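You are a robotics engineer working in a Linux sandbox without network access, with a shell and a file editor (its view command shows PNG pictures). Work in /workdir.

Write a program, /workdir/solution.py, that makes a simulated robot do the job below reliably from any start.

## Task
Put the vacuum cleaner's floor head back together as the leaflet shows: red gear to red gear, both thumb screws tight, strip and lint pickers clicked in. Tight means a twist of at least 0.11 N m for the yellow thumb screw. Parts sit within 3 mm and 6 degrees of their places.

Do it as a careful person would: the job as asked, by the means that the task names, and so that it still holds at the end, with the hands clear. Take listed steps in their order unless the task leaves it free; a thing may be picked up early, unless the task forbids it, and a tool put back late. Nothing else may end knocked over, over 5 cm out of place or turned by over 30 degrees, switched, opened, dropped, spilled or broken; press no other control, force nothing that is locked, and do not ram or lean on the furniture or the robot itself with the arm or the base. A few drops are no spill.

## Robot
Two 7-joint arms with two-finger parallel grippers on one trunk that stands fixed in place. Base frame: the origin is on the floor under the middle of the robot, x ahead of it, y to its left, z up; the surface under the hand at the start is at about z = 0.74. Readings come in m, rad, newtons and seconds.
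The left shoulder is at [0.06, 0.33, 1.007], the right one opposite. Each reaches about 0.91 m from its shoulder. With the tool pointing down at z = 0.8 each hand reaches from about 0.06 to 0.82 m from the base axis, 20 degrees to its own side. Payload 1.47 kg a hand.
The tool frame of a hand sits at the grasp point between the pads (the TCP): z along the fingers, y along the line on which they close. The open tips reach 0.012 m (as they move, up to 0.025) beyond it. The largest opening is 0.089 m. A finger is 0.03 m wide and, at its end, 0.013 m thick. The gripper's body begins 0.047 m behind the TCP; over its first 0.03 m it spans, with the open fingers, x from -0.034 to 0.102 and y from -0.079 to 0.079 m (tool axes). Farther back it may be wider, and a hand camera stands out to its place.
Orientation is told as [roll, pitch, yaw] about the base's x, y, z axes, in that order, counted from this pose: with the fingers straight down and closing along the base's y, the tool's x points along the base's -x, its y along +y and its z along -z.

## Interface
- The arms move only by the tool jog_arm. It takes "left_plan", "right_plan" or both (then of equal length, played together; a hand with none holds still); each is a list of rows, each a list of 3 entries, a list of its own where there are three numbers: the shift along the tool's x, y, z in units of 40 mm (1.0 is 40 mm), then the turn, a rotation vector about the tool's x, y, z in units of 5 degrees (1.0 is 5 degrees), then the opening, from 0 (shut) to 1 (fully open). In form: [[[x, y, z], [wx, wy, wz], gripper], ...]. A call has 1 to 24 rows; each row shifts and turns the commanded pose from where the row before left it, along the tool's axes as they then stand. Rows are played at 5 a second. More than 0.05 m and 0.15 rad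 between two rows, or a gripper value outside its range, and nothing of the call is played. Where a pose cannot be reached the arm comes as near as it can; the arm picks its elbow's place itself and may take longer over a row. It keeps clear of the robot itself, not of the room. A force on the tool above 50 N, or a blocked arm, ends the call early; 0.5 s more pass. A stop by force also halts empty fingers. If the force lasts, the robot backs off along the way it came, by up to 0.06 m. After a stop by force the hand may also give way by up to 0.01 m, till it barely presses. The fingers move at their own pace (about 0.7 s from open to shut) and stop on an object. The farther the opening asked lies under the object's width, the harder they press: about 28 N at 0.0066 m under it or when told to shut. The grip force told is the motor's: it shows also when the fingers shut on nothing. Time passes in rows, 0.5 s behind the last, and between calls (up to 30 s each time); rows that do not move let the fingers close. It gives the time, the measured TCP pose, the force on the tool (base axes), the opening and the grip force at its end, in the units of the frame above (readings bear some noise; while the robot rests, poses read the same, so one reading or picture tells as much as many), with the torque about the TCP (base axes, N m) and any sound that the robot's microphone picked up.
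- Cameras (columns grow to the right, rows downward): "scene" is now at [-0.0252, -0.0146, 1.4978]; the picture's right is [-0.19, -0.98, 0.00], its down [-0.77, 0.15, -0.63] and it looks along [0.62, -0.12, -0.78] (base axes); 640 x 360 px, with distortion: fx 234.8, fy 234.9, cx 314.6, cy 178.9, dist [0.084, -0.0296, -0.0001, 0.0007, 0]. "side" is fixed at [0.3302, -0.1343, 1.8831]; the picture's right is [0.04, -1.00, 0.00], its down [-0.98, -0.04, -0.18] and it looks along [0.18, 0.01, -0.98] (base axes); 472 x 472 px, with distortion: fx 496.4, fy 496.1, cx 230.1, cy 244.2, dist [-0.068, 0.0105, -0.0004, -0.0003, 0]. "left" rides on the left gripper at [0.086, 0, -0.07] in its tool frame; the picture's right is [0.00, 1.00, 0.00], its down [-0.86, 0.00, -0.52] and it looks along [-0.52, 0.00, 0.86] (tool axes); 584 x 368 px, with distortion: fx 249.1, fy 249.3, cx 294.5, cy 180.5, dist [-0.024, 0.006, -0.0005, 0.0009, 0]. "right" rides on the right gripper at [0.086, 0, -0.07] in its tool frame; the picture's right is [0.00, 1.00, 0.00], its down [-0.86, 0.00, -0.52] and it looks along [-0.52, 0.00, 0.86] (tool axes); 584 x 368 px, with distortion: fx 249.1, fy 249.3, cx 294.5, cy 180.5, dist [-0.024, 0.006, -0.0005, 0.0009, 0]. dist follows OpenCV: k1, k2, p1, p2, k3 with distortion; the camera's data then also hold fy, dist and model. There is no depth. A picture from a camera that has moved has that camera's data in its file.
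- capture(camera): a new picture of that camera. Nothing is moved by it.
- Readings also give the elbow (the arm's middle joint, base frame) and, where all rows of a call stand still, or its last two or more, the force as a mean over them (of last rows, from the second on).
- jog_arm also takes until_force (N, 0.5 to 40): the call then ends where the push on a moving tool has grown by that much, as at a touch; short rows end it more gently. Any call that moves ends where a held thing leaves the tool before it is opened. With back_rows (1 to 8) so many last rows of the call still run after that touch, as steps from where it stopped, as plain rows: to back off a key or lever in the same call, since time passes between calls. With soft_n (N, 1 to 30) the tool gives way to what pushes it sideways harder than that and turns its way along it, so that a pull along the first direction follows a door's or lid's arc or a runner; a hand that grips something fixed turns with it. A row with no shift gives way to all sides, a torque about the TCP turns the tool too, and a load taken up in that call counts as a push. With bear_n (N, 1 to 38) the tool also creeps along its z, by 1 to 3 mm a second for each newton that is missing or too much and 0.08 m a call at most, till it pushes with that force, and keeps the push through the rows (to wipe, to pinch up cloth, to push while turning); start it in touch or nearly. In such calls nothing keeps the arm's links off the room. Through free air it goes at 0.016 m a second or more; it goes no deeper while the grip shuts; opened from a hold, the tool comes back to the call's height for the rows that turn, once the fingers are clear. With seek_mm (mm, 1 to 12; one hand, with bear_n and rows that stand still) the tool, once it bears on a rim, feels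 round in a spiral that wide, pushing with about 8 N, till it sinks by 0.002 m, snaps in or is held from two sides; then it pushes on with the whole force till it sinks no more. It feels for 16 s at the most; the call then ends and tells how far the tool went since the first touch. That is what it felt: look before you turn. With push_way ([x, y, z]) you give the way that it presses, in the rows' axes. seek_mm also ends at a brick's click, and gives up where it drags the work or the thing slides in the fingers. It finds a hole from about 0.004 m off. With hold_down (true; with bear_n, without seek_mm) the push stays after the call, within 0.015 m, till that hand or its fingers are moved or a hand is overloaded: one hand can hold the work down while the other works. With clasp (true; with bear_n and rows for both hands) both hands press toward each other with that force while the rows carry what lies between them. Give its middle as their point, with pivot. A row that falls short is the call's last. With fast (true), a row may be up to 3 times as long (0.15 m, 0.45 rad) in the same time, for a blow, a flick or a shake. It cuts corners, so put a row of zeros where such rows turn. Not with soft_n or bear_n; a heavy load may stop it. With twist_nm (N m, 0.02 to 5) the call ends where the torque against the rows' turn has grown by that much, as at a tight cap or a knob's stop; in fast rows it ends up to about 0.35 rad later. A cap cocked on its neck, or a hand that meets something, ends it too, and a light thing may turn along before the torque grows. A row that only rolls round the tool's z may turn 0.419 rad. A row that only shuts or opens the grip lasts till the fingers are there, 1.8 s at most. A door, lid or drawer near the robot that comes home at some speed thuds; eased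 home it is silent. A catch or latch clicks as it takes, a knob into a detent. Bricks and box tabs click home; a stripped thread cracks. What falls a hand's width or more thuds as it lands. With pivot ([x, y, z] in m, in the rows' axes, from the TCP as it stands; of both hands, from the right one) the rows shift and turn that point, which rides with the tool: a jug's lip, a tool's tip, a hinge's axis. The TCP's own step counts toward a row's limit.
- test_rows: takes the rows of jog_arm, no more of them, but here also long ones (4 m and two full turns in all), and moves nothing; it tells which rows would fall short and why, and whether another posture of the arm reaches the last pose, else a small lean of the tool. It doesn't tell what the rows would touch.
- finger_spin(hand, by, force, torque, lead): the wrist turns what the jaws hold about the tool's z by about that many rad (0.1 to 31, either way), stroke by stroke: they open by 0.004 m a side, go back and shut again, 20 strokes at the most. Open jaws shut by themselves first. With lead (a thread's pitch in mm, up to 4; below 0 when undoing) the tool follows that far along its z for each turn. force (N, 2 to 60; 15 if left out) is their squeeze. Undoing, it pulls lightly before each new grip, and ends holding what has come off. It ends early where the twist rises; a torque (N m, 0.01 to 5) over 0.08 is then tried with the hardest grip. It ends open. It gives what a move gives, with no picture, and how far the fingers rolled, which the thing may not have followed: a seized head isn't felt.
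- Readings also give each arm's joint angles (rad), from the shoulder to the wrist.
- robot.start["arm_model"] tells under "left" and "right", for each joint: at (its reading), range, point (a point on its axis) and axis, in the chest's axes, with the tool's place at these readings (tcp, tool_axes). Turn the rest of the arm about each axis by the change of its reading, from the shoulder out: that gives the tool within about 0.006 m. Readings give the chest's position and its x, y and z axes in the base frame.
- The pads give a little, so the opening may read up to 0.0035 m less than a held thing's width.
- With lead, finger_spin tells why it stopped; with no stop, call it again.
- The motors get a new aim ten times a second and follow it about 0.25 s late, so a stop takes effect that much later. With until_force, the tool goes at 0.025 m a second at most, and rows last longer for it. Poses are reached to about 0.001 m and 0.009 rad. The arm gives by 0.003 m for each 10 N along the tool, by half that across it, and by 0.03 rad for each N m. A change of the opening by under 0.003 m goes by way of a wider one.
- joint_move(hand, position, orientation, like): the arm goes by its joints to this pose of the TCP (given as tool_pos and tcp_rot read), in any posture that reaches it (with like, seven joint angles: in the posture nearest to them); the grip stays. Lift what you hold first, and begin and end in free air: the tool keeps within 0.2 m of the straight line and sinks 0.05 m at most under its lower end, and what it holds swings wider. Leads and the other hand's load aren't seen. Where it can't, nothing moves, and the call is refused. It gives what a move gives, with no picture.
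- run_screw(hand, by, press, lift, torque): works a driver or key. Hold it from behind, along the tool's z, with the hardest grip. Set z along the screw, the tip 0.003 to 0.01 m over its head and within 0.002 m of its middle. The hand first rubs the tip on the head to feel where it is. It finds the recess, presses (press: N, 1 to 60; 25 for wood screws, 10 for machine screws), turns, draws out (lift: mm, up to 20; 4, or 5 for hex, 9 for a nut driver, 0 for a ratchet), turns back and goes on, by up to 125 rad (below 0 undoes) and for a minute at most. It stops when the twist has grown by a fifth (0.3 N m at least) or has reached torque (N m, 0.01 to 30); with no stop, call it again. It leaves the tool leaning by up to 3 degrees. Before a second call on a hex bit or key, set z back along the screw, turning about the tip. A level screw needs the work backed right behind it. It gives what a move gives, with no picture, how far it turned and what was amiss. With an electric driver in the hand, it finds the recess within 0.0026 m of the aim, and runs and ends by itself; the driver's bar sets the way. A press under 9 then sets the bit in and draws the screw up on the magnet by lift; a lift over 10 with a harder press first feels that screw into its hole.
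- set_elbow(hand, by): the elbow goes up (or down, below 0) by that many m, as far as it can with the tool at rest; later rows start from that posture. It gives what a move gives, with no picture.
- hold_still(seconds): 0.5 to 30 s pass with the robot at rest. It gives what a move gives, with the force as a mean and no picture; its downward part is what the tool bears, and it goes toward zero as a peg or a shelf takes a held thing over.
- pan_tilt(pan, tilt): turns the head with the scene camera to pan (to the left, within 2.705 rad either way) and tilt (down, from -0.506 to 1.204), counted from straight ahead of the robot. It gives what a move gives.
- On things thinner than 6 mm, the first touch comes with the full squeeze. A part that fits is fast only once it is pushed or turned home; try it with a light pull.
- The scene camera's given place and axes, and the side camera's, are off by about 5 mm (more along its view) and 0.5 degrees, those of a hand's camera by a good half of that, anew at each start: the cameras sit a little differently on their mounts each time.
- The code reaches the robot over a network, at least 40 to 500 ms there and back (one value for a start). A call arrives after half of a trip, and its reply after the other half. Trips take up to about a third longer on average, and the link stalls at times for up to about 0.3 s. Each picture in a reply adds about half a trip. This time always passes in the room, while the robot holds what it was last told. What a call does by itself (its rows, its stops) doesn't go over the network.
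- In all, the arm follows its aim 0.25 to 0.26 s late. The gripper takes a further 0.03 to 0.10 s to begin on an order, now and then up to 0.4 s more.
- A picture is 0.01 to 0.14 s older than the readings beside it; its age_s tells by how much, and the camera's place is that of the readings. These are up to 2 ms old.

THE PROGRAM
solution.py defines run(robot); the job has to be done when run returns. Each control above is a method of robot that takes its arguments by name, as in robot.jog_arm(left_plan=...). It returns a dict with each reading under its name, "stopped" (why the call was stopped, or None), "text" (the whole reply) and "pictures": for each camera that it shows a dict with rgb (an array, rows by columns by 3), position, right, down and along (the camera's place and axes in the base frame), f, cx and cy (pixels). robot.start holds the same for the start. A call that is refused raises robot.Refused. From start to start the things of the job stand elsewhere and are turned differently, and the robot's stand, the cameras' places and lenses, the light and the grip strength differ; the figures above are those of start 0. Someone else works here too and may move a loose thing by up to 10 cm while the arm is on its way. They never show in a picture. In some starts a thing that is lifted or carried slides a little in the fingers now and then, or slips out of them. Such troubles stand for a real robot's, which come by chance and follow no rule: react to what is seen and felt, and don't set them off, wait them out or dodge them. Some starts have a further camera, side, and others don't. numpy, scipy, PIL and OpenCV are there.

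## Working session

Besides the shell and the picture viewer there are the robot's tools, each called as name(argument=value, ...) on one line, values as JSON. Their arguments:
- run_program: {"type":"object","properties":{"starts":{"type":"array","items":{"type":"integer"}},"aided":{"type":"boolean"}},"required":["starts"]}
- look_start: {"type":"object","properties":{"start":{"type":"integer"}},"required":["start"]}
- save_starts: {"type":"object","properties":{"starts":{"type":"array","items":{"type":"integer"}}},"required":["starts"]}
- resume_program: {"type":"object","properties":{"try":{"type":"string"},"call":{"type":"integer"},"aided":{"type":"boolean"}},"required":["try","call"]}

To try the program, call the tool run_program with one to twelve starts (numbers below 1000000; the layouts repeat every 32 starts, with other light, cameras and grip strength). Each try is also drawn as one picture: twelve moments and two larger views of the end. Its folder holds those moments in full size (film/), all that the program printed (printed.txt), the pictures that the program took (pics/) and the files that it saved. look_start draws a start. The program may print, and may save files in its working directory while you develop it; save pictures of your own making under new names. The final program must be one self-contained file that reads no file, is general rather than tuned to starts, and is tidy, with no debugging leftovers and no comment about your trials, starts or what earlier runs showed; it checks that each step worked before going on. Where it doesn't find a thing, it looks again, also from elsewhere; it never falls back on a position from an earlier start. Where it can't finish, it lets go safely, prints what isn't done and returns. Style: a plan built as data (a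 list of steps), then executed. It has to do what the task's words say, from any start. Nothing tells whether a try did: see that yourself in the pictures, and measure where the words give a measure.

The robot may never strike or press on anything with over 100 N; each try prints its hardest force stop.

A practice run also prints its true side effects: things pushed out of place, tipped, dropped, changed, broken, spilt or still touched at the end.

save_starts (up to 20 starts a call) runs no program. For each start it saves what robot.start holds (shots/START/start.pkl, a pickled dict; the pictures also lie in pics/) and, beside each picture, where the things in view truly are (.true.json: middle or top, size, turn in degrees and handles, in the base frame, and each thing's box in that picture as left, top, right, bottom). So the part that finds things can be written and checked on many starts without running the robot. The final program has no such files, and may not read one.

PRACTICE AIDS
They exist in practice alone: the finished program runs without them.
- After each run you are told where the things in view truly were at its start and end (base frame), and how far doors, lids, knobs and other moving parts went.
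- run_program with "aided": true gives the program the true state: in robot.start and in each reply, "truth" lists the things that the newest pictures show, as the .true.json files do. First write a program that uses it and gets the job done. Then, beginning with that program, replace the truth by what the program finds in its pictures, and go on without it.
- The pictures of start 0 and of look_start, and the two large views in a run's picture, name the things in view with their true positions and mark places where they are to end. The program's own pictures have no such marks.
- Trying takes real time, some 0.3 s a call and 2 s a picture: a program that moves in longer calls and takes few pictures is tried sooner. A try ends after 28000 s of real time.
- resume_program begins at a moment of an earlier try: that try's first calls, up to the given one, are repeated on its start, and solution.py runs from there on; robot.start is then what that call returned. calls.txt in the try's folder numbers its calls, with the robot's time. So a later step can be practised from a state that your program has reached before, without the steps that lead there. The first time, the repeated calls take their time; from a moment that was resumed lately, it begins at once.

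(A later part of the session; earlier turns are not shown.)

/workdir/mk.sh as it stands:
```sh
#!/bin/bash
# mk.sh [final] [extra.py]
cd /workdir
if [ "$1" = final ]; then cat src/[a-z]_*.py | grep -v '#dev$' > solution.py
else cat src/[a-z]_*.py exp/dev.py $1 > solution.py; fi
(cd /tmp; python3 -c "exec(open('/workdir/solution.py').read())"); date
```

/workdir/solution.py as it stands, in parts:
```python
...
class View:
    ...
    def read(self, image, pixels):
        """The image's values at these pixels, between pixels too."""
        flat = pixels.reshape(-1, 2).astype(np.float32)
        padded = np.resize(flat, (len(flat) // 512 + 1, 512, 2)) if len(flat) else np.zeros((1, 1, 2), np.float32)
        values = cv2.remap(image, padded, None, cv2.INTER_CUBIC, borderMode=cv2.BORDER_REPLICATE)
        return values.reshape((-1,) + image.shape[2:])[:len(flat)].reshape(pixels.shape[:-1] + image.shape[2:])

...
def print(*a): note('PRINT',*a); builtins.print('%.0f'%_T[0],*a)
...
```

```bash
cd /workdir && cat src/i_work.py
```

```text
# ------------------------------------------------------------------ handling one part

Seating = namedtuple('Seating', 'kind seats mouth let_go tops click')
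TOUCH, PUSH = 4.0, 10.0   # N
HOVER = 66.0              # mm over the table at which a load waits
THREAD = 6.0              # mm that a thumb screw sinks as it is turned home


def take(bench, move):
    """Picks a thing up as the Move tells."""
    arm, thing, grasp, hold = move.arm, move.thing, move.grasp, move.hold
    goal = thing.pose @ hold.tool
    note('TAKE', thing.kind.name, arm.side, 'cost %.1f lean %.0f w %.0f' % (move.cost, lean_of(goal), grasp.width), show(thing.pose))  #dev
    bench.go(arm, backed(goal, 45), hold.gap, goal)
    if not bench.confirm(thing, arm.look()):
        raise Trouble(f'the {thing.kind.name} is not where it was')
    goal = thing.pose @ hold.tool
    if not hand_fits(goal, hold.gap, bench.table, bench.bodies(thing), 0):
        raise Trouble(f'the {thing.kind.name} needs another grasp')
    arm.settle(backed(goal, 22), 0.7)
    met = arm.move(goal, 4, until_force=TOUCH + 1) and gap(arm.pose, goal)[0] > 2.5
    if met:
        arm.shunned.append(goal)
    else:
        arm.settle(goal, 0.5)
    if met or not 0.5 * grasp.width < arm.grip(0) < grasp.width + 2.5 or arm.opening < grasp.width - 2.5:
        st(arm, 'bad grip', goal)  #dev
        arm.grip(hold.gap)
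        arm.move(backed(goal, 45), 10)
        bench.missed.append(Thing(thing.kind, thing.pose))
        bench.forget(thing)
        raise Trouble(f'the fingers did not get the {thing.kind.name}')
    st(arm, 'shut', goal)  #dev
    bench.things.remove(thing)
    take_over(arm, thing, grasp, goal)
    if arm.move(raised(arm.aim, 25), 8, until_force=15):
        raise Trouble(f'the {thing.kind.name} did not come up')


def take_over(arm, thing, grasp, goal):
    """Makes a thing the load of the hand that has just shut on it, about at the goal."""
    error = inverse(arm.pose) @ goal
    held = pose(error[:3, 3] * (1, 0, 1), turn_of(error) * (0, 1, 0)) @ inverse(grasp.tool)
    arm.load = Load(thing.kind, grasp.width, held, thing)
    arm.load.memorise(arm.look())


def has_load(bench, arm):
    """Whether the hand still holds its part; a part that has fallen is noted as lying below."""
    if arm.load and arm.opening < 0.5 * arm.load.width:
        note('DROPPED', arm.load.kind.name, show(arm.pose))  #dev
        bench.last_seen[arm.load.kind.name] = apply(arm.pose @ arm.load.held, arm.load.kind.shape.centre)
        arm.load = None
    return arm.load is not None


def look_at_load(bench, arm):
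    view = arm.look()
    if not has_load(bench, arm):
        raise Trouble('the part slipped out of the fingers')
    arm.load.follow(view)
    return view


def bring(bench, arm, hover, goal):
    """Brings the load to a hovering pose. A wheel travels aslant, so that it cannot roll away should it fall."""
    load = arm.load
    if load.kind is WHEEL and tilt_of(WHEEL, arm.aim @ load.held) < FALLEN and gap(arm.aim, hover)[0] > 40:
        slants = [shift(z=25) @ turn(x=side * 28) @ shift(z=-25) for side in SIDES]
        slant = min(slants, key=lambda one: max(arm.overreach(T @ one) for T in (arm.aim, hover)))
        arm.move(arm.drawn_in(raised(arm.aim @ slant, 5)))
        bench.go(arm, hover @ slant)
    bench.go(arm, hover, None, goal)


def carry(bench, arm, place, let_go, aside=0.0):
    """Carries the load to well over a place, and so far (m) beyond it. Returns its turn there and how far short to stop."""
    load = arm.load
    for _ in range(4):
        choices = reachable(arm, load.kind.alike, place, inverse(load.held))
        hold = (hold_to_place(place, load.width, choices, let_go, bench.table, bench.bodies())
                or hold_to_place(raised(place, 1.5), load.width, choices, let_go, bench.table, bench.bodies(), 0))
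        if hold is None:
            break
        goal = place @ hold.tool
        hover = moved(goal, (aside, 0, bench.table + HOVER * MM - load.kind.shape.lowest(place)))
        note('carry', 'lean %.0f stop %.1f' % (lean_of(goal), hold.gap))  #dev
        try:
            bring(bench, arm, hover, goal)
            return hold.tool @ load.held, hold.gap
        except Trouble:
            if not any(bad is goal for bad in arm.shunned):
                raise
    raise Trouble(f'the {load.kind.name} cannot be brought to its place as it is held')


def lower(bench, arm, goal, stop):
    """Lowers the load till it touches, or is stop mm over the goal."""
    arm.settle(moved(goal, UP * (arm.aim[2, 3] - goal[2, 3])), 0.4)
    st(arm, 'hover', goal)  #dev
    arm.heard = ''
    arm.move(raised(goal, stop - 1.5), 2, until_force=TOUCH)
    st(arm, 'touch', goal)  #dev
    if not has_load(bench, arm):
        raise Trouble('the part slipped out of the fingers')


def release(bench, arm):
    """Lets go of the load and draws the hand back."""
    arm.ease()
    roomy = hand_fits(arm.pose, arm.load.width + 9, bench.table, bench.bodies(), 1.0)
    arm.grip(arm.load.width + (9 if roomy else 4.5))
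    arm.load = None
    arm.move(backed(arm.aim, 45), 8)


def set_down(bench, arm, place, let_go):
    """Sets the load down loose as this Thing; unless it stands upright then, it has to be looked for."""
    load = arm.load
    alike, stop = carry(bench, arm, place.pose, let_go)
    view = look_at_load(bench, arm)
    if place.base and not bench.confirm(place.base, view, arm.hiding()):
        raise Trouble(f'the {place.base.kind.name} is not where it was')
    goal = place.pose @ alike @ inverse(load.held)
    arm.settle(moved(goal, UP * (arm.aim[2, 3] - goal[2, 3])), 1.0)
    arm.move(raised(goal, 14 + stop), 6, until_force=TOUCH)
    lower(bench, arm, goal, stop + 1 if stop else -2)
    if place.base and arm.pose[2, 3] - goal[2, 3] > (stop + 2) * MM:
        arm.bear(6, 1.4, seek_mm=3)
    height = (arm.pose[2, 3] - goal[2, 3]) / MM
    release(bench, arm)
    bench.things.append(Thing(place.kind, place.pose, place.base))
    if abs(height) > 4 or tilt_of(place.kind, place.pose) > 1:
        bench.forget(bench.things[-1])


def line_up(bench, arm, seat, seating):
    """Brings the load to just over the mouth of a seat. Returns the tool's goal and how far short to stop."""
    load = arm.load
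    covers = load.kind is PLATE   # it would hide the housing from right above
    for _ in range(4):
        alike, stop = carry(bench, arm, bench.housing.pose @ seat, seating.let_go, 0.08 * covers)
        planned = bench.housing.pose @ seat @ alike @ inverse(load.held)
        for spread in (9, 3):
            view = look_at_load(bench, arm)
            if spread == 9 or not covers:
                bench.sight_housing(view, spread, arm.hiding())
            goal = bench.housing.pose @ seat @ alike @ inverse(load.held)
            if not agree(goal, planned, 10, 4):
                break
            if spread == 3:
                return goal, stop
            if arm.move(moved(goal, UP * (arm.aim[2, 3] - goal[2, 3])), LADEN[0]) or arm.move(raised(goal, seating.mouth + 5), 8):
                break
    raise Trouble(f'the {load.kind.name} cannot be lined up')


def snapped(sounds):
    """Whether a part that has made these sounds is clicked in now."""
    return sounds.rfind('snap') > sounds.rfind('pop')


def insert(bench, arm, seat, seating):
    """Puts the load into a seat, feeling for the way in where it meets a rim."""
    for reach in (2.5, 3.5, 5.0):
        goal, stop = line_up(bench, arm, seat, seating)
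        lower(bench, arm, goal, stop)

        def is_in(slack):
            return snapped(arm.heard) if seating.click else arm.pose[2, 3] - goal[2, 3] < (slack + 1.3) * MM

        for slack, options in ((stop, {}), (seating.let_go, {'seek_mm': reach})):
            if not is_in(slack):
                arm.bear(PUSH, 1.4, **options)
                st(arm, 'bear', goal)  #dev
        if not has_load(bench, arm):
            raise Trouble('the part slipped out of the fingers')
        if is_in(seating.let_go):
            release(bench, arm)
            part = Thing(seating.kind, bench.housing.pose @ seat, bench.housing)
            bench.things.append(part)
            view = arm.look()
            part.sounds = arm.heard
            return bench.sight_housing(view, 6)
        arm.move(raised(arm.pose, seating.mouth + 8), 4)
    raise Trouble(f'the {seating.kind.name} does not go in')


def press(bench, part, point, force):
    """Presses on a point of a part's top with shut finger tips. Returns how far (mm) that stands too high."""
    arm, goal = best_finger(bench.arms, pose(point) @ turn(z=yaw_of(part.pose)), 0 * UP, bench.table, bench.bodies(part))
    bench.go(arm, raised(goal, 18), 0, goal)
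    arm.settle(raised(goal, 15), 1.0)
    arm.heard = ''
    if arm.move(raised(goal, -5), 2, until_force=TOUCH):
        arm.bear(force)
    st(arm, 'press', goal)  #dev
    height = (arm.pose[2, 3] - goal[2, 3]) / MM
    arm.move(raised(arm.pose, 35), 8)
    part.sounds += arm.heard
    return arm, height


def feel_seat(bench, part, seat, seating):
    """Presses a part home. It counts as built in if it is then level with its seat, and clicked in if it must be."""
    part.pose, heights, arm = bench.housing.pose @ seat, [0.0], None
    for force in (PUSH, 1.8 * PUSH) if seating.tops else ():
        arms, heights = zip(*(press(bench, part, point, force) for point in apply(part.pose, np.array(seating.tops) * MM)))
        arm = arms[-1]
        if min(heights) < -2.5 or (max(heights) < 1.6 and snapped(part.sounds) == seating.click):
            break
    note('FELT', part.kind.name, _f(heights), repr(part.sounds))  #dev
    seated = max(heights) < 1.6 and snapped(part.sounds) == seating.click
    felt = Thing(part.kind, part.pose if seated else raised(part.pose, np.mean(heights)), bench.housing if seated else None)
    felt.felt = True
    bench.things[bench.things.index(part)] = felt
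    if min(heights) < -2.5 or max(heights) - min(heights) > 5:
        bench.forget(felt)
    if arm:
        bench.sight_housing(arm.look(), 6)


# ------------------------------------------------------------------ parts that cannot go straight to their seats

DIRECT = 9.0   # a move that costs more than this goes by way of a stopover, if there is one


def table_places(bench, kind, near, rests, yaws, others, room):
    """Things in these rests on free spots of the table, with room (mm) round them; the nearest to a point first."""
    places = (spot @ turn(z=yaw) @ resting(kind, rest) for spot in bench.free_spots(near) for yaw in yaws for rest in rests)
    return (Thing(kind, where) for where in places if not touches(kind.shape, where, others, room))


def resting_places(bench, kind, near, yaw, others):
    """Costs and Things for where a part can be left upright: in the free nests made for it, and on the table."""
    base_kind, nests = NESTS.get(kind.name, (None, []))
    nested = [Thing(kind, base.pose @ nest, base) for base in bench.all(base_kind) for nest in nests]
    nested = [place for place in nested if not touches(kind.shape, raised(place.pose, 2), others, -1.5)
              and all(np.linalg.norm(place.centre - other.centre) > 15 * MM for other in bench.all(kind))]
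    loose = table_places(bench, kind, near, [UPRIGHT], yaw + np.arange(0, 180, 45), others, 25)
    shaky = 5.0 if kind in (WHEEL, STRIP, ROLLER) else 0.0
    return [(0.0, place) for place in nested] + [(shaky, place) for place in itertools.islice(loose, 0, 60, 3)]


def stopover(bench, part, target, let_go):
    """The best Move of a part to an upright rest from where it gets to the target, or None."""
    others = bench.bodies(part)
    places = resting_places(bench, part.kind, (part.centre + target.centre) / 2, yaw_of(target.pose), others)
    onward = ((cost, place, best_move(bench.arms, place, [(0, target)], let_go, bench.table, others)) for cost, place in places)
    useful = itertools.islice(((cost + 2 * move.cost, place) for cost, place, move in onward if move), 5)
    return best_move(bench.arms, part, list(useful), 0, bench.table, others)


def tumble(bench, part):
    """The Move that brings a fallen part to a free spot, as nearly upright as a hand can turn it; or None."""
    kind, others = part.kind, bench.bodies(part)
    tilt = int(tilt_of(kind, part.pose))
    for left in range(max(tilt - 95, 0) // 10 * 10, tilt + 5, 10) if tilt > FALLEN else ():
        places = table_places(bench, kind, part.centre, [turn(x=left), turn(y=left)], range(0, 360, 90), others, 55)
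        move = best_move(bench.arms, part, [(0, place) for place in itertools.islice(places, 8)], 8, bench.table, others)
        if move:
            note('TUMBLE', tilt, left)  #dev
            return move
    return None


def drag(bench, part):
    """Draws a part that no grasp gets at toward the open, with shut finger tips on its top."""
    shape, others = part.kind.shape, bench.bodies(part)
    ways = np.array([alike[:3, 0] for alike in ANY_YAW])
    room = np.array([next((far for far in range(4, 40, 4)
                           if touches(shape, moved(raised(part.pose, 2), way * far * MM), others, 0)), 40) for way in ways])
    open_side = room @ ways + 100 * (bench.housing.centre + (0.08, 0, 0) - part.centre)
    best = np.argmax(room * (ways @ open_side))
    travel = ways[best] * (26 if part.kind is ROLLER else min(room[best] - 3, 22)) * MM
    points = apply(part.pose, shape.edges(apply(inverse(part.pose), part.centre + 10 * ways[best]))[0])
    top = points[points[:, 2] > points[:, 2].max() - 2 * MM]
    point = pose((*top.mean(axis=0)[:2], top[:, 2].max())) @ turn(z=yaw_of(bench.housing.pose))
    arm, goal = best_finger(bench.arms, point, travel, bench.table, others)
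    note('DRAG', part.kind.name, arm.side, _f(travel * 1e3), 'lean %.0f' % lean_of(goal))  #dev
    bench.go(arm, raised(goal, 18), 0, goal)
    arm.settle(raised(goal, 15), 1.0)
    arm.move(raised(goal, -6), 2, until_force=2)
    st(arm, 'on top', goal)  #dev
    arm.play(arm.line(arm.aim, moved(arm.aim, travel), 1.2), bear_n=3.5, push_way=(-arm.aim[2, :3]).tolist())
    st(arm, 'dragged', goal)  #dev
    arm.move(raised(arm.pose, 30), 5)
    bench.forget(part)


def hand_over(bench, strip):
    """One hand takes the strip, which lies flat, by its edges; the other takes it from there by its faces."""
    others = bench.bodies(strip)
    options = [(grasp, arm, hold_to_take(strip, grasp.width, reachable(arm, STRIP.alike, strip.pose, grasp.tool), bench.table, others))
               for grasp in BY_THE_EDGES for arm in bench.arms]
    moves = [Move(grasp.cost + hold.cost, arm, strip, grasp, hold, None) for grasp, arm, hold in options if hold]
    if not moves:
        return drag(bench, strip)
    move = min(moves, key=lambda one: one.cost)
    giver, taker = move.arm, next(arm for arm in bench.arms if arm is not move.arm)
    take(bench, move)
    meeting = np.array([bench.housing.pose[0, 3] + 0.06, 0, bench.table + 0.09])
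    leaning = pose(meeting) @ turn(x=-45 if giver.side == 'left' else 45)
    offer = min((leaning @ half @ TOOL_DOWN @ backed(np.eye(4), 25) for half in HALF_TURN),
                key=lambda goal: giver.wrist_spins(goal)[0][0])
    bench.go(giver, moved(offer, (meeting - apply(offer @ giver.load.held, STRIP.shape.centre)) * (1, 0, 0)))
    look_at_load(bench, giver)
    offered = Thing(STRIP, giver.pose @ giver.load.held)
    beside = 88 - np.linalg.norm(apply(giver.load.held, STRIP.shape.centre)[0]) / MM
    grasp = off_centre(beside, 0, 14.5, 4, 3.7)[0]
    goal = max((offered.pose @ alike @ grasp.tool for alike in STRIP.alike), key=lambda T: gap(T, giver.pose)[0] - 100 * T[2, 2])
    bench.travel(taker, backed(goal, 100), 26, goal)
    if taker.move(backed(goal, 30), 10, until_force=TOUCH + 2):
        raise Trouble('the hands do not meet as planned')
    taker.settle(backed(goal, 25), 0.7)
    taker.move(goal, 4, until_force=TOUCH + 1)
    taker.settle(goal, 0.5)
    passed = abs(taker.grip(0) - grasp.width) < 2
    st(taker, 'taken over', goal)  #dev
    leaver = giver if passed else taker
    leaver.grip(30)
    leaver.move(backed(leaver.aim, 100), 10)
    if not passed:
        raise Trouble('the strip did not pass to the other hand')
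    giver.load = None
    take_over(taker, offered, grasp, goal)
    return taker


def put_away(bench, arm):
    """Frees a hand after trouble: its load is set down on a free spot, or else where it came from."""
    arm.resync()
    if has_load(bench, arm):
        load, others = arm.load, bench.bodies()
        now = arm.pose @ load.held
        places = sorted(resting_places(bench, load.kind, now[:3, 3], yaw_of(now), others), key=lambda pair: pair[0])
        for place in [place for _, place in places] + [load.origin]:
            choices = reachable(arm, load.kind.alike, place.pose, inverse(load.held))
            if hold_to_place(place.pose, load.width, choices, 0, bench.table, others):
                return set_down(bench, arm, place, 0)
        raise Trouble(f'there is no place for the {load.kind.name}')


def let_down(bench, arm):
    """The last resort to free a hand: over a free spot it sinks, as it is, till it touches, and opens."""
    arm.resync()
    if has_load(bench, arm):
        load = arm.load
        centre = apply(arm.pose @ load.held, load.kind.shape.centre)
        for place in itertools.islice(table_places(bench, load.kind, centre, [UPRIGHT], [yaw_of(arm.pose @ load.held)], bench.bodies(), 30), 1):
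            attempt(bench.go, arm, moved(arm.aim, (place.centre - centre) * (1, 1, 0)))
        arm.move(moved(arm.aim, UP * (bench.table - arm.aim[2, 3])), 4, until_force=TOUCH)
        bench.last_seen[load.kind.name] = apply(arm.pose @ load.held, load.kind.shape.centre)
        release(bench, arm)


# ------------------------------------------------------------------ the steps

def survey(bench):
    """Finds all things and learns how the cameras are mounted."""
    right, left = bench.arms
    bench.things, bench.overview = [], []
    bench.look_over(right)
    for kind in (HOUSING, LEAFLET):
        if not bench.spot(kind, bench.overview, WORK_AREA):
            bench.hunt(kind)
    bench.calibrate(right)
    bench.forget(bench.all(LEAFLET)[0])
    if not bench.spot(LEAFLET, bench.overview, WORK_AREA):
        bench.hunt(LEAFLET)
    bench.look_over(left)
    bench.calibrate(left)
    for kinds in ((PLATE, STAND, HOLDER), (ROLLER, STRIP, WHEEL, SCREW, PICKER, BLOCK)):
        for kind in [kind for kind in kinds if not bench.spot(kind, bench.overview, WORK_AREA)]:
            bench.hunt(kind)


def next_move(bench, parts, targets, let_go):
    """The part and the target to go on with, and the Move that joins them (None if no single one does)."""
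    moves = {(part, target): best_move(bench.arms, part, [(0, target)], let_go, bench.table, bench.bodies(part))
             for part in parts for target in targets}

    def cost(pair):
        return moves[pair].cost if moves[pair] else 40

    pairs = min((list(zip(parts, order)) for order in itertools.permutations(targets)), key=lambda some: sum(map(cost, some)))
    part, target = min(pairs, key=cost)
    return part, target, moves[part, target]


def advance(bench, parts, seats, seating):
    """Brings one of the loose parts into one of the free seats, or at least to where that is easier."""
    targets = {Thing(seating.kind, bench.housing.pose @ seat): seat for seat in seats}
    part, target, move = next_move(bench, parts, list(targets), seating.let_go)
    detour = stopover(bench, part, target, seating.let_go) if move is None or move.cost > DIRECT else None
    if detour:
        take(bench, detour)
        set_down(bench, detour.arm, detour.place, 0)
    elif move:
        take(bench, move)
        insert(bench, move.arm, targets[target], seating)
    elif part.kind is STRIP and tilt_of(STRIP, part.pose) > 45:
        taker = hand_over(bench, part)
        if taker:
            insert(bench, taker, targets[target], seating)
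    else:
        detour = tumble(bench, part)
        if detour:
            take(bench, detour)
            set_down(bench, detour.arm, detour.place, 8)
        else:
            drag(bench, part)


def build_in(bench, seating):
    """Fills the seats with parts of one kind."""
    kind = seating.kind
    for _ in range(16):
        bench.hunt(kind)
        seated = [(part, seat) for part in bench.all(kind) for seat in seating.seats
                  if any(same_pose(kind, raised(bench.housing.pose @ seat, lift), part.pose, 2.5, 8) for lift in (-5, -2, 1, 4))]
        unfelt = [(part, seat) for part, seat in seated if not part.felt]
        loose = [part for part in bench.all(kind) if part.base is not bench.housing]
        if unfelt:
            feel_seat(bench, *unfelt[0], seating)
        elif loose:
            filled = [seat for part, seat in seated if part not in loose]
            advance(bench, loose, [seat for seat in seating.seats if not any(seat is one for one in filled)], seating)
        else:
            return
    raise Trouble(f'the {kind.name} does not stay in its seat')


def screw_height(bench, arm, screw):
    """How far (mm) the view from here shows a screw above where it stood in its hole, or None if it isn't there."""
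    view = arm.look()
    bench.sight_housing(view, 6)
    where, score = recognise([view], SCREW, screw.pose, (0.4, 0.4, 9, 0.5, 0.5, 0.5), bench.bodies(screw))
    note('SCREW', delta(where, screw.pose, 1), '%.2f' % score)  #dev
    return (where[2, 3] - screw.pose[2, 3]) / MM if score > 0.3 else None


def turn_home(bench, screw, torque):
    """Turns a thumb screw that stands in its hole till it is down and has twice taken the twist."""
    over_head = shift(z=17.5 + tip_reach(22.4)) @ TOOL_DOWN
    options = [(cost, arm, tool) for arm in bench.arms for cost, tool in reachable(arm, ANY_YAW, screw.pose, over_head)]
    if not options:
        raise Trouble('no hand reaches a thumb screw')
    _, arm, tool = min(options, key=lambda option: option[0])
    bench.go(arm, raised(screw.pose @ tool, 25), 34, screw.pose @ tool)
    twisted = 0
    for _ in range(12):
        height = screw_height(bench, arm, screw)
        if height is None:
            arm.move(raised(arm.aim, 35), 8)
            bench.forget(screw)
            raise Trouble('a thumb screw is not in its hole')
        down = height < 2.5 - THREAD
        if down and twisted > 1:
            arm.move(raised(arm.aim, 35), 8)
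            return
        goal = tool_pose(raised(screw.pose @ over_head, max(height, -THREAD))[:3, 3], yaw_and_lean(arm.aim)[0])
        arm.move(goal, 4, until_force=TOUCH)
        arm.settle(goal, 0.3)
        way = -0.5 if twisted > 1 else 1.0
        reply = arm.call('finger_spin', hand=arm.side, by=12.6 * way, torque=torque, lead=np.sign(way))
        arm.resync()
        st(arm, 'spun', goal)  #dev
        arm.grip(34)
        twisted = twisted + 1 if way > 0 and 'twist' in (reply['stopped'] or '') else 0
    raise Trouble('a thumb screw does not get tight')


def tighten(bench, seating, torque):
    """Turns the thumb screws home with this twist (N m)."""
    build_in(bench, seating)
    for screw in bench.all(SCREW):
        if screw not in bench.tight:
            turn_home(bench, screw, torque)
            bench.tight.append(screw)
```

```bash
cd /workdir && cat > tools/lint.py <<'E'
import ast,builtins,sys,symtable,re
src=open(sys.argv[1] if len(sys.argv)>1 else 'solution.py').read()
t=ast.parse(src); top=symtable.symtable(src,'s','exec')
G={s.get_name() for s in top.get_symbols() if s.is_assigned() or s.is_imported() or s.is_namespace()}
used=set()
def walk(tb):
    for s in tb.get_symbols():
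        if s.is_referenced() and s.is_global():
            used.add(s.get_name())
            if s.get_name() not in G and not hasattr(builtins,s.get_name()): print('undefined',s.get_name(),'in',tb.get_name())
        if tb is not top and tb.get_type()=='function' and s.is_local() and not s.is_referenced() and not s.get_name().startswith(('_','.')) and s.get_name() not in('self',):
            def free(x): return any(s.get_name() in (c.get_frees() if c.get_type()=='function' else ()) or free(c) for c in x.get_children())
            if not free(tb): print('unused local',s.get_name(),'in',tb.get_name())
    for c in tb.get_children(): walk(c)
walk(top)
print('unused globals',sorted(G-used))
attrs={n.attr for n in ast.walk(t) if isinstance(n,ast.Attribute) and isinstance(n.ctx,ast.Load)}
print('unused methods',[f.name for c in t.body if isinstance(c,ast.ClassDef) for f in c.body if isinstance(f,ast.FunctionDef) and f.name not in attrs and not f.name.startswith('__')])
print('long lines',[(i+1,len(l)) for i,l in enumerate(src.split('\n')) if len(l)>120])
E
./mk.sh final; python3 tools/lint.py; ./mk.sh; cat tools/base.py tools/t_plan.py tools/log.sh tools/v.py; cat exp/e10.py
```

```text
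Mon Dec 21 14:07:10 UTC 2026
unused local radius in rod
unused local points in _sample_edges
unused local grid in learn_wood
unused local x in wheel_forks
unused local y in wheel_forks
unused local z in wheel_forks
unused local seat in wheel_forks
unused local z in plate_shape
unused local x in yaw_and_lean
unused local y in yaw_and_lean
unused local n in lambda
unused local where in misfit
unused local others in paint_share
unused local colour in paint_share
unused local points in paint_share
unused local others in best_views
unused local points in best_views
unused local peaks in patches
unused local places in patches
unused local hiding in stands_out
unused local kind in turns_near
unused local yaw in turns_near
unused local across in edge_maps
unused local down in edge_maps
unused local n in lambda
unused local anchor in grasps
unused local width in grasps
unused local inset in grasps
unused local leans in grasps
unused local slides in grasps
unused local cost in grasps
unused local distance in off_centre
unused local y in off_centre
unused local z in off_centre
unused local width in off_centre
unused local inset in off_centre
unused local cost in off_centre
unused local degrees in rocked
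unused local cost in rocked
unused local width in all_round
unused local yaw in all_round
unused local cost in all_round
unused local arms in best_finger
unused local point in best_finger
unused local kind in all
unused local left_out in bodies
unused local thing in forget
unused local carried in _way
unused local least in _way
unused local views in _in_nests
unused local nests in _in_nests
unused local along in _in_nests
unused local nests in resting_places
unused local shaky in resting_places
unused local others in hand_over
unused local bench in next_move
unused local let_go in next_move
unused local filled in build_in
unused local x in pair
unused local y in pair
unused local z in pair
unused local title in run
unused globals ['run']
unused methods []
long lines [(410, 121), (993, 121), (1105, 122), (1168, 136), (1175, 123), (1262, 121), (1303, 121), (1500, 124), (1549, 121), (1551, 129), (1564, 125), (1615, 121), (1623, 124), (1747, 124), (1820, 130), (1857, 121), (1873, 123), (1878, 124), (1894, 124), (1913, 128), (1924, 121), (1935, 124), (1954, 135), (1971, 129), (2009, 144), (2045, 126), (2080, 129)]
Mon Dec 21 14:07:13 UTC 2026
import glob,pickle,sys,os
sys.path.insert(0,'/workdir/tools')
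for _f in sorted(glob.glob('/workdir/src/[a-y]_*.py')): exec(compile(open(_f).read(),_f,'exec'))
def load(f):
    d=pickle.load(open(f,'rb')); l=Lens(); l.mount=d['mount']; l.wood=d.get('wood',np.array([-.05,.33,.05])); v=View(d,l,d['told']@inverse(CAMERA),d['opening']); v.d=d; v.name=os.path.basename(f)[:-4]; return v
def show(T): return f"{np.round(T[:3,3]*1e3,2)} {np.round(np.degrees(turn_of(T)),2)}"
def draw(v,items,sc=3,crop=None):
    im=cv2.resize(v.rgb[...,::-1],None,fx=sc,fy=sc,interpolation=cv2.INTER_CUBIC)
    cols=[(0,255,0),(255,0,255),(0,255,255),(255,255,0),(0,0,255)]
    for k,(s,T) in enumerate(items):
        _,px,_=v.edges(s,T,[it for j,it in enumerate(items) if j!=k])
        for p in px: cv2.circle(im,tuple(np.round(((p+.5)*sc-.5)*4).astype(int)),4,cols[k%5],-1,cv2.LINE_AA,2)
    if crop: im=im[int(crop[1]*sc):int(crop[3]*sc),int(crop[0]*sc):int(crop[2]*sc)]
    im=im.copy(); cv2.putText(im,v.name,(4,14),0,0.5,(0,255,255),1)
    return im
def mont(ims,cols,out='/workdir/view/a.png'):
    h=max(i.shape[0] for i in ims); w=max(i.shape[1] for i in ims)
    ims=[np.pad(i,((0,h-i.shape[0]),(0,w-i.shape[1]),(0,0))) for i in ims]
    while len(ims)%cols: ims.append(ims[0]*0)
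    cv2.imwrite(out,np.vstack([np.hstack(ims[i:i+cols]) for i in range(0,len(ims),cols)]))
import lay as _lay
NAMES={'brush roller':'roller','grey wheel':'wheel','leaflet':'leaflet','red lint picker':'picker','roller stand':'stand','rubber strip':'strip','sole plate':'plate','vacuum head housing':'housing','wheel holder':'holder','white bearing block':'block','yellow thumb screw':'screw'}
def truth_poses(ths):
    out={}
    for t in ths:
        n=NAMES.get(t['name']); c=t['centre']
        if n is None: continue
        z={'roller':c[2],'wheel':c[2]}.get(n,t['foot_top_z'][0])
        T=pose((c[0],c[1],z))@turn(z=t['yaw'])
        if n=='housing': T=T@shift(y=-28.5)
        if n=='leaflet': T=T@shift(y=-96.5)
        if not any(gap(T,o)[0]<3 for o in out.get(n,[])): out.setdefault(n,[]).append(T)
    return out
def survey_views(s,run='013'):
    V=[load(f) for f in sorted(glob.glob(f'/workdir/runs/{run}_start{s}/[RL]?.pkl'))]
    for h in 'RL':
        W=[v for v in V if v.name[0]==h]; l=Lens()
        for v in W: v.lens=l
        l.learn_wood(W,.74)
    return V,truth_poses(_lay.things(s%32)+[t for v in V for t in (v.d['truth'] or [])])
def start_views(s):
    d=pickle.load(open(f'/workdir/shots/{s}/start.pkl','rb')); V=[]
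    for h in('right','left'):
        v=View(d['pictures'][h],Lens(),89); v.lens.learn_wood([v],.74); v.name=h[0].upper()+'s'; v.d={'side':h}; V.append(v)
    return V,truth_poses(_lay.things(s))
KINDS={k.name:k for k in (HOUSING,STAND,HOLDER,LEAFLET,BLOCK,ROLLER,WHEEL,PLATE,SCREW,STRIP,PICKER)}
def note(*a): pass
def _f(v): return '['+' '.join('%.1f'%x for x in v)+']'
def delta(A,B,world=0):
    if world: return _f((A[:3,3]-B[:3,3])*1e3)+_f(np.degrees(turn_of(A@inverse(B))))
    return show(shift(z=-20)@A@inverse(B)@shift(z=20))
class Run:
    def __init__(s,name):
        s.dir=glob.glob(f'/workdir/runs/{name}')[0]; s.L=pickle.load(open(s.dir+'/looks.pkl','rb'))
        s.files=[f for f in sorted(glob.glob(s.dir+'/pics/*.png'),key=lambda f:int(os.path.basename(f).split('_')[0])) if not os.path.basename(f).startswith('000')]
        s.lens={}
        for d in s.L:
            l=s.lens.setdefault(d['side'],Lens()); l.mount,l.wood=d['mount'],d['wood']
    def __getitem__(s,i):
        d=dict(s.L[i]); d['rgb']=cv2.imread(s.files[i])[...,::-1].copy()
        v=View(d,s.lens[d['side']],d['tcp'] if 'tcp' in d else d['told']@inverse(CAMERA),d['opening']); v.d=d; v.name=f"{s.dir[-11:].replace('start','').split('/')[-1]}#{i%len(s.L)}{d['side'][0]}"
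        v.things=[Thing(KINDS[n],p) for n,p,st in d['things']]
        v.items=[t.body for t in v.things]+([(KINDS[d['load'][0]].shape,v.tool@d['load'][1])] if d['load'] else [])
        return v
exec(open('/workdir/tools/base.py').read())
import time
KK=dict(housing=HOUSING,leaflet=LEAFLET,plate=PLATE,stand=STAND,holder=HOLDER,roller=ROLLER,strip=STRIP,wheel=WHEEL,screw=SCREW,picker=PICKER,block=BLOCK)
class Th:
    def __init__(s,k,p): s.kind,s.pose=k,p
    @property
    def body(s): return s.kind.shape,s.pose
class Rb: pass
steps=[(BLOCK,[shift(s*117,-36.5,4.5) for s in SIDES],7),(ROLLER,[shift(0,-36.5,28.5)],4),(WHEEL,[shift(s*55,41.45,30.2) for s in SIDES],3),(PLATE,[shift(z=27)],3),
 (SCREW,[shift(s*111,41.45,22+6) for s in SIDES],4),(STRIP,[shift(0,2.4,37)],0),(PICKER,[shift(s*21.4,41.45,37) for s in SIDES],0)]
for s in map(int,sys.argv[1:]):
    rb=Rb(); rb.start=pickle.load(open(f'/workdir/shots/{s}/start.pkl','rb')); arms=[Arm(rb,h) for h in('right','left')]
    T=survey_views(s)[1] if s<12 else truth_poses(_lay.things(s))
    if 'leaflet' not in T: T['leaflet']=[pose((T['roller'][0][0,3]+(.06 if s!=27 else .015),T['roller'][0][1,3]-.05,.74))@turn(z=-90)] if s!=16 else []
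    th=[Th(KK[n],t@KK[n].rests[0]) for n in T for t in T[n]]; H=T['housing'][0]; out=[]; t0=time.time()
    for k,seats,lg in steps:
        parts=[t for t in th if t.kind is k]
        M={(i,j):(moves(arms,p,H@x,lg,.74,[o.body for o in th if o is not p])+[None])[0] for i,p in enumerate(parts) for j,x in enumerate(seats)}
        if len(parts)<len(seats): continue
        perm=min(itertools.permutations(range(len(seats))),key=lambda q:sum(M[i,j].cost if M[i,j] else 30 for i,j in enumerate(q)))
        out.append(k.name.split()[-1][:3]+':'+','.join(f"{M[i,j].arm.side[0]}{M[i,j].cost:.0f}" if M[i,j] else 'XXX' for i,j in enumerate(perm)))
        for i,j in enumerate(perm): parts[i].pose=H@seats[j]
    print(s,' '.join(out),'%.0fs'%(time.time()-t0),flush=True)
#!/bin/bash
# log.sh run_start [from_t] [to_t]
awk -v a=${2:-0} -v b=${3:-99999} '$1>=a && $1<=b' /workdir/runs/${1/_/_start}/log.txt | grep -v ' settle ' | cut -c1-${W:-170} | sed -E 's/^ +//; s/ +/ /g; s/-0\.0/0/g; s/0\.0([] ])/0\1/g; s/ j [-0-9 ]+$//' | awk '/look #/{printf "%s%s ",$3,substr($4,1,1); next}{print}'
# v.py cols scale crop|- draw(0/1) run:idx,idx ...
exec(open('/workdir/tools/base.py').read())
cols,sc,crop,dr=int(sys.argv[1]),float(sys.argv[2]),sys.argv[3],int(sys.argv[4]); ims=[]
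for a in sys.argv[5:]:
    n,ix=a.split(':'); n=n.replace('_','_start'); R=Run(n)
    for i in ix.split(','):
        v=R[int(i)]; ims.append(draw(v,v.items if dr else [],sc,None if crop=='-' else list(map(int,crop.split(',')))))
mont(ims,cols)

def run(robot):
    b=Bench(robot); dev_start(b)
    rng=np.random.default_rng(int(robot.start['left_tool_pos'][0]*1e5))
    survey(b)
    names={'brush roller':'brush roller','wheel':'grey wheel','lint picker':'red lint picker','rubber strip':'rubber strip','sole plate':'sole plate','bearing block':'white bearing block','thumb screw':'yellow thumb screw'}
    parts=[t for k in (WHEEL,BLOCK,SCREW,PICKER,STRIP,ROLLER,PLATE) for t in b.all(k)]
    for n,t in enumerate(parts):
        try:
            k=t.kind
            mv=best_move(b.arms,t,raised(t.pose,0),0,b.table,b.bodies(t))
            if not mv: note('no move',k.name); continue
            arm=mv.arm
            take(b,mv)
            u=rng.random()
            if u<0.4 or (k is PLATE and u<0.6): p=apply(b.housing.pose,np.array([rng.uniform(-.12,.12),rng.uniform(-.06,.06),0])); wh='housing'
            elif u<0.55: p=apply(b.all(HOLDER)[0].pose,np.array([rng.uniform(-.06,.06),rng.uniform(-.05,.05),0])); wh='holder'
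            else:
                p=b.free_spots(arm.pose[:3,3])[rng.integers(4,20)][:3,3]; wh='table'
            here=arm.pose@arm.load.held
            d=(p-here[:3,3])*(1,1,0); d=d/np.linalg.norm(d)
            goal=moved(arm.aim,(p-here[:3,3])*(1,1,0)+0.03*d); goal=arm.drawn_in(goal)
            goal[2,3]=b.clearing(goal,arm.carried(),25)
            over,desc=b._route(arm,goal,0,goal)
            arm.play(over[:-5]); 
            rows=arm._rows(over[-5:])
            for r in rows[1:]: r[2]=(arm.load.width+8)/89
            arm.asked=arm.load.width+8
            arm.call('jog_arm',**{arm.side+'_plan':rows}); arm.resync()
            note('LETGO',k.name,wh,show(arm.pose@arm.load.held)); arm.load=None
            arm.move(raised(arm.aim,40),20)
            p=np.array([p[0],p[1],.74])
            def where(view):
                tr=[x for x in (_LAST[0].get('truth') or []) if x['name']==names[k.name] and all(np.linalg.norm(np.array(x['centre'][:2])-o.pose[:2,3])>0.012 for o in b.all(k))]
                return min(tr,key=lambda x:np.linalg.norm(np.array(x['centre'])-p)) if tr else None
            tr=where(b.glance(arm,p,0.28 if is_small(k) else 0.38,35,15))
            note('FAR',len(_LOOKS)-1,k.name,tr)
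            if not tr: continue
            c=np.array(tr['centre']); ids=[]
            arm=min(b.arms,key=lambda a:np.linalg.norm((c-a.shoulder)[:2])-(0.1 if a is arm else 0))
            aimed=c+rng.normal(0,.006,3)
            for facing,slant in ((30,28),(130,20),(280,25),(80,30),(330,30),(190,10)):
                try: v=b.glance(arm,aimed,0.16 if is_small(k) else 0.28,facing,slant)
                except Trouble as e: continue
                ids.append(len(_LOOKS)-1); tr=where(v) or tr
                if len(ids)==3: break
            note('CLOSE',repr((k.name,wh,ids,aimed.round(4).tolist(),tr)))
        except Trouble as e:
            print(k.name,e)
            for a in b.arms:
                a.resync(); a.grip(40); a.load=None
```

run_program(starts=[0,9,10,12])

```text
start 0: the program ran to its end; ended at 1300 s after 650 calls; force stops 0; side effects: none; picture: runs/020_start0/film.png
truly, at the start (base frame, m): vacuum head housing middle [0.542, -0.121, 0.757], turned -85.0 degrees; brush roller middle [0.771, -0.135, 0.77], turned -93.0 degrees; sole plate middle [0.59, -0.524, 0.749], turned -166.0 degrees; white bearing block middle [0.437, 0.083, 0.755], turned 114.0 degrees; grey wheel middle [0.7, 0.154, 0.768], turned -90.0 degrees; white bearing block middle [0.543, 0.271, 0.755], turned -138.0 degrees; grey wheel middle [0.7, 0.084, 0.768], turned -90.0 degrees; rubber strip middle [0.719, -0.132, 0.754], turned -93.0 degrees; yellow thumb screw middle [0.599, 0.238, 0.752], turned 176.0 degrees; red lint picker middle [0.501, 0.102, 0.747], turned -30.0 degrees; yellow thumb screw middle [0.765, 0.102, 0.752], turned -83.0 degrees; red lint picker middle [0.565, 0.174, 0.747], turned -32.0 degrees; roller stand middle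 [0.749, -0.134, 0.756], turned -93.0 degrees; wheel holder middle [0.677, 0.119, 0.755], turned -90.0 degrees; leaflet middle [0.961, -0.184, 0.873], turned -90.0 degrees
truly, at the end (base frame, m): vacuum head housing middle [0.536, -0.121, 0.757], turned -85.0 degrees; brush roller middle [0.471, -0.127, 0.768], turned -85.0 degrees; sole plate middle [0.508, -0.124, 0.776], turned -85.0 degrees; white bearing block middle [0.481, -0.243, 0.759], turned 95.0 degrees; grey wheel middle [0.544, -0.065, 0.77], turned -85.0 degrees; white bearing block middle [0.461, -0.01, 0.759], turned -85.0 degrees; grey wheel middle [0.554, -0.175, 0.77], turned -85.0 degrees; rubber strip middle [0.51, -0.124, 0.786], turned -85.0 degrees; yellow thumb screw middle [0.539, -0.009, 0.775], turned 162.0 degrees; red lint picker middle [0.547, -0.099, 0.784], turned -85.0 degrees; yellow thumb screw middle [0.559, -0.231, 0.775], turned -99.0 degrees; red lint picker middle [0.551, -0.142, 0.784], turned -85.0 degrees
1291 The floor head is together.

start 9: the program ran to its end; ended at 1956 s after 1047 calls; force stops 0; side effects: none; picture: runs/020_start9/film.png
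truly, at the start (base frame, m): vacuum head housing middle [0.456, -0.237, 0.757], turned -89.0 degrees; brush roller middle [0.658, -0.169, 0.77], turned -85.0 degrees; sole plate middle [0.507, -0.556, 0.749], turned 52.0 degrees; white bearing block middle [0.646, 0.211, 0.755], turned 117.0 degrees; grey wheel middle [0.528, 0.073, 0.768], turned -86.0 degrees; white bearing block middle [0.545, 0.141, 0.755], turned 71.0 degrees; grey wheel middle [0.532, 0.003, 0.768], turned -86.0 degrees; rubber strip middle [0.606, -0.173, 0.754], turned -85.0 degrees; yellow thumb screw middle [0.644, 0.107, 0.752], turned -47.0 degrees; red lint picker middle [0.587, 0.07, 0.747], turned 93.0 degrees; yellow thumb screw middle [0.392, 0.006, 0.752], turned 126.0 degrees; red lint picker middle [0.348, -0.018, 0.747], turned 102.0 degrees; wheel holder middle [0.506, 0.037, 0.755], turned -86.0 degrees; roller stand middle [0.636, -0.17, 0.756], turned -85.0 degrees
truly, at the end (base frame, m): vacuum head housing middle [0.452, -0.234, 0.757], turned -88.0 degrees; brush roller middle [0.387, -0.238, 0.768], turned -88.0 degrees; sole plate middle [0.424, -0.236, 0.776], turned -88.0 degrees; white bearing block middle [0.383, -0.12, 0.759], turned -88.0 degrees; grey wheel middle [0.467, -0.289, 0.77], turned 92.0 degrees; white bearing block middle [0.391, -0.354, 0.759], turned 92.0 degrees; grey wheel middle [0.463, -0.18, 0.77], turned -88.0 degrees; rubber strip middle [0.427, -0.236, 0.786], turned -88.0 degrees; yellow thumb screw middle [0.461, -0.123, 0.775], turned -64.0 degrees; red lint picker middle [0.466, -0.256, 0.784], turned 92.0 degrees; yellow thumb screw middle [0.469, -0.345, 0.775], turned 107.0 degrees; red lint picker middle [0.465, -0.213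, 0.784], turned 92.0 degrees
1733   the housing is not where it was
1951 The floor head is together.

start 10: the program ran to its end; ended at 1069 s after 706 calls; force stops 0; side effects: none; picture: runs/020_start10/film.png
truly, at the start (base frame, m): vacuum head housing middle [0.489, -0.247, 0.757], turned -93.0 degrees; brush roller middle [0.725, -0.292, 0.77], turned -87.0 degrees; sole plate middle [0.601, -0.529, 0.749], turned -1.0 degrees; white bearing block middle [0.538, 0.226, 0.755], turned 20.0 degrees; grey wheel middle [0.523, 0.086, 0.768], turned -96.0 degrees; white bearing block middle [0.378, 0.046, 0.755], turned -157.0 degrees; grey wheel middle [0.515, 0.016, 0.768], turned -96.0 degrees; rubber strip middle [0.673, -0.295, 0.754], turned -87.0 degrees; yellow thumb screw middle [0.469, -0.06, 0.752], turned -120.0 degrees; red lint picker middle [0.716, 0.143, 0.747], turned -96.0 degrees; yellow thumb screw middle [0.644, 0.053, 0.752], turned 169.0 degrees; red lint picker middle [0.666, 0.185, 0.747], turned 140.0 degrees; wheel holder middle [0.496, 0.054, 0.755], turned -96.0 degrees
truly, at the end (base frame, m): vacuum head housing middle [0.494, -0.253, 0.757], turned -92.0 degrees; brush roller middle [0.43, -0.25, 0.768], turned -92.0 degrees; sole plate middle [0.486, -0.494, 0.749], turned -2.0 degrees; white bearing block middle [0.435, -0.134, 0.759], turned 88.0 degrees; grey wheel middle [0.509, -0.2, 0.77], turned -92.0 degrees; white bearing block middle [0.425, -0.368, 0.759], turned -92.0 degrees; grey wheel middle [0.505, -0.308, 0.77], turned -92.0 degrees; rubber strip middle [0.672, -0.295, 0.754], turned -87.0 degrees; yellow thumb screw middle [0.469, -0.06, 0.752], turned -120.0 degrees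; red lint picker middle [0.716, 0.143, 0.747], turned -96.0 degrees; yellow thumb screw middle [0.644, 0.053, 0.752], turned 169.0 degrees; red lint picker middle [0.666, 0.185, 0.747], turned 140.0 degrees
516   the housing is not where it was
570   the housing is not where it was
629   the housing is not where it was
687   the housing is not where it was
747   the housing is not where it was
804   the housing is not where it was
863   the housing is not where it was
918   the housing is not where it was
979   the housing is not where it was
1034   the housing is not where it was
1066 Not done: sole plate onto the housing; thumb screws in and tight; strip clicked into its channel; lint pickers clicked into their pockets

start 12: the program ran to its end; ended at 1412 s after 782 calls; force stops 0; side effects: none; picture: runs/020_start12/film.png
truly, at the start (base frame, m): vacuum head housing middle [0.435, -0.05, 0.757], turned 87.0 degrees; brush roller middle [0.655, -0.033, 0.77], turned -83.0 degrees; sole plate middle [0.502, -0.411, 0.749], turned 109.0 degrees; white bearing block middle [0.313, 0.204, 0.755], turned 56.0 degrees; grey wheel middle [0.493, 0.309, 0.768], turned -85.0 degrees; white bearing block middle [0.642, 0.235, 0.755], turned -78.0 degrees; grey wheel middle [0.499, 0.239, 0.768], turned -85.0 degrees; rubber strip middle [0.604, -0.039, 0.754], turned -83.0 degrees; yellow thumb screw middle [0.438, 0.146, 0.752], turned 33.0 degrees; red lint picker middle [0.392, 0.385, 0.747], turned 86.0 degrees; yellow thumb screw middle [0.697, 0.307, 0.752], turned 144.0 degrees; red lint picker middle [0.371, 0.223, 0.747], turned 100.0 degrees; wheel holder middle [0.473, 0.272, 0.755], turned -85.0 degrees; roller stand middle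 [0.634, -0.035, 0.756], turned -83.0 degrees
truly, at the end (base frame, m): vacuum head housing middle [0.435, -0.045, 0.757], turned 88.0 degrees; brush roller middle [0.5, -0.047, 0.768], turned 88.0 degrees; sole plate middle [0.463, -0.046, 0.776], turned 88.0 degrees; white bearing block middle [0.495, -0.165, 0.759], turned 88.0 degrees; grey wheel middle [0.424, 0.009, 0.77], turned -93.0 degrees; white bearing block middle [0.504, 0.069, 0.759], turned -92.0 degrees; grey wheel middle [0.419, -0.101, 0.77], turned -92.0 degrees; rubber strip middle [0.461, -0.046, 0.786], turned -92.0 degrees; yellow thumb screw middle [0.418, -0.156, 0.775], turned 18.0 degrees; red lint picker middle [0.423, -0.023, 0.784], turned 88.0 degrees; yellow thumb screw middle [0.426, 0.066, 0.775], turned 125.0 degrees; red lint picker middle [0.421, -0.066, 0.784], turned 88.0 degrees; wheel holder middle [0.471, 0.269, 0.755], turned -81.0 degrees
926   the housing is not where it was
1406 The floor head is together.
```

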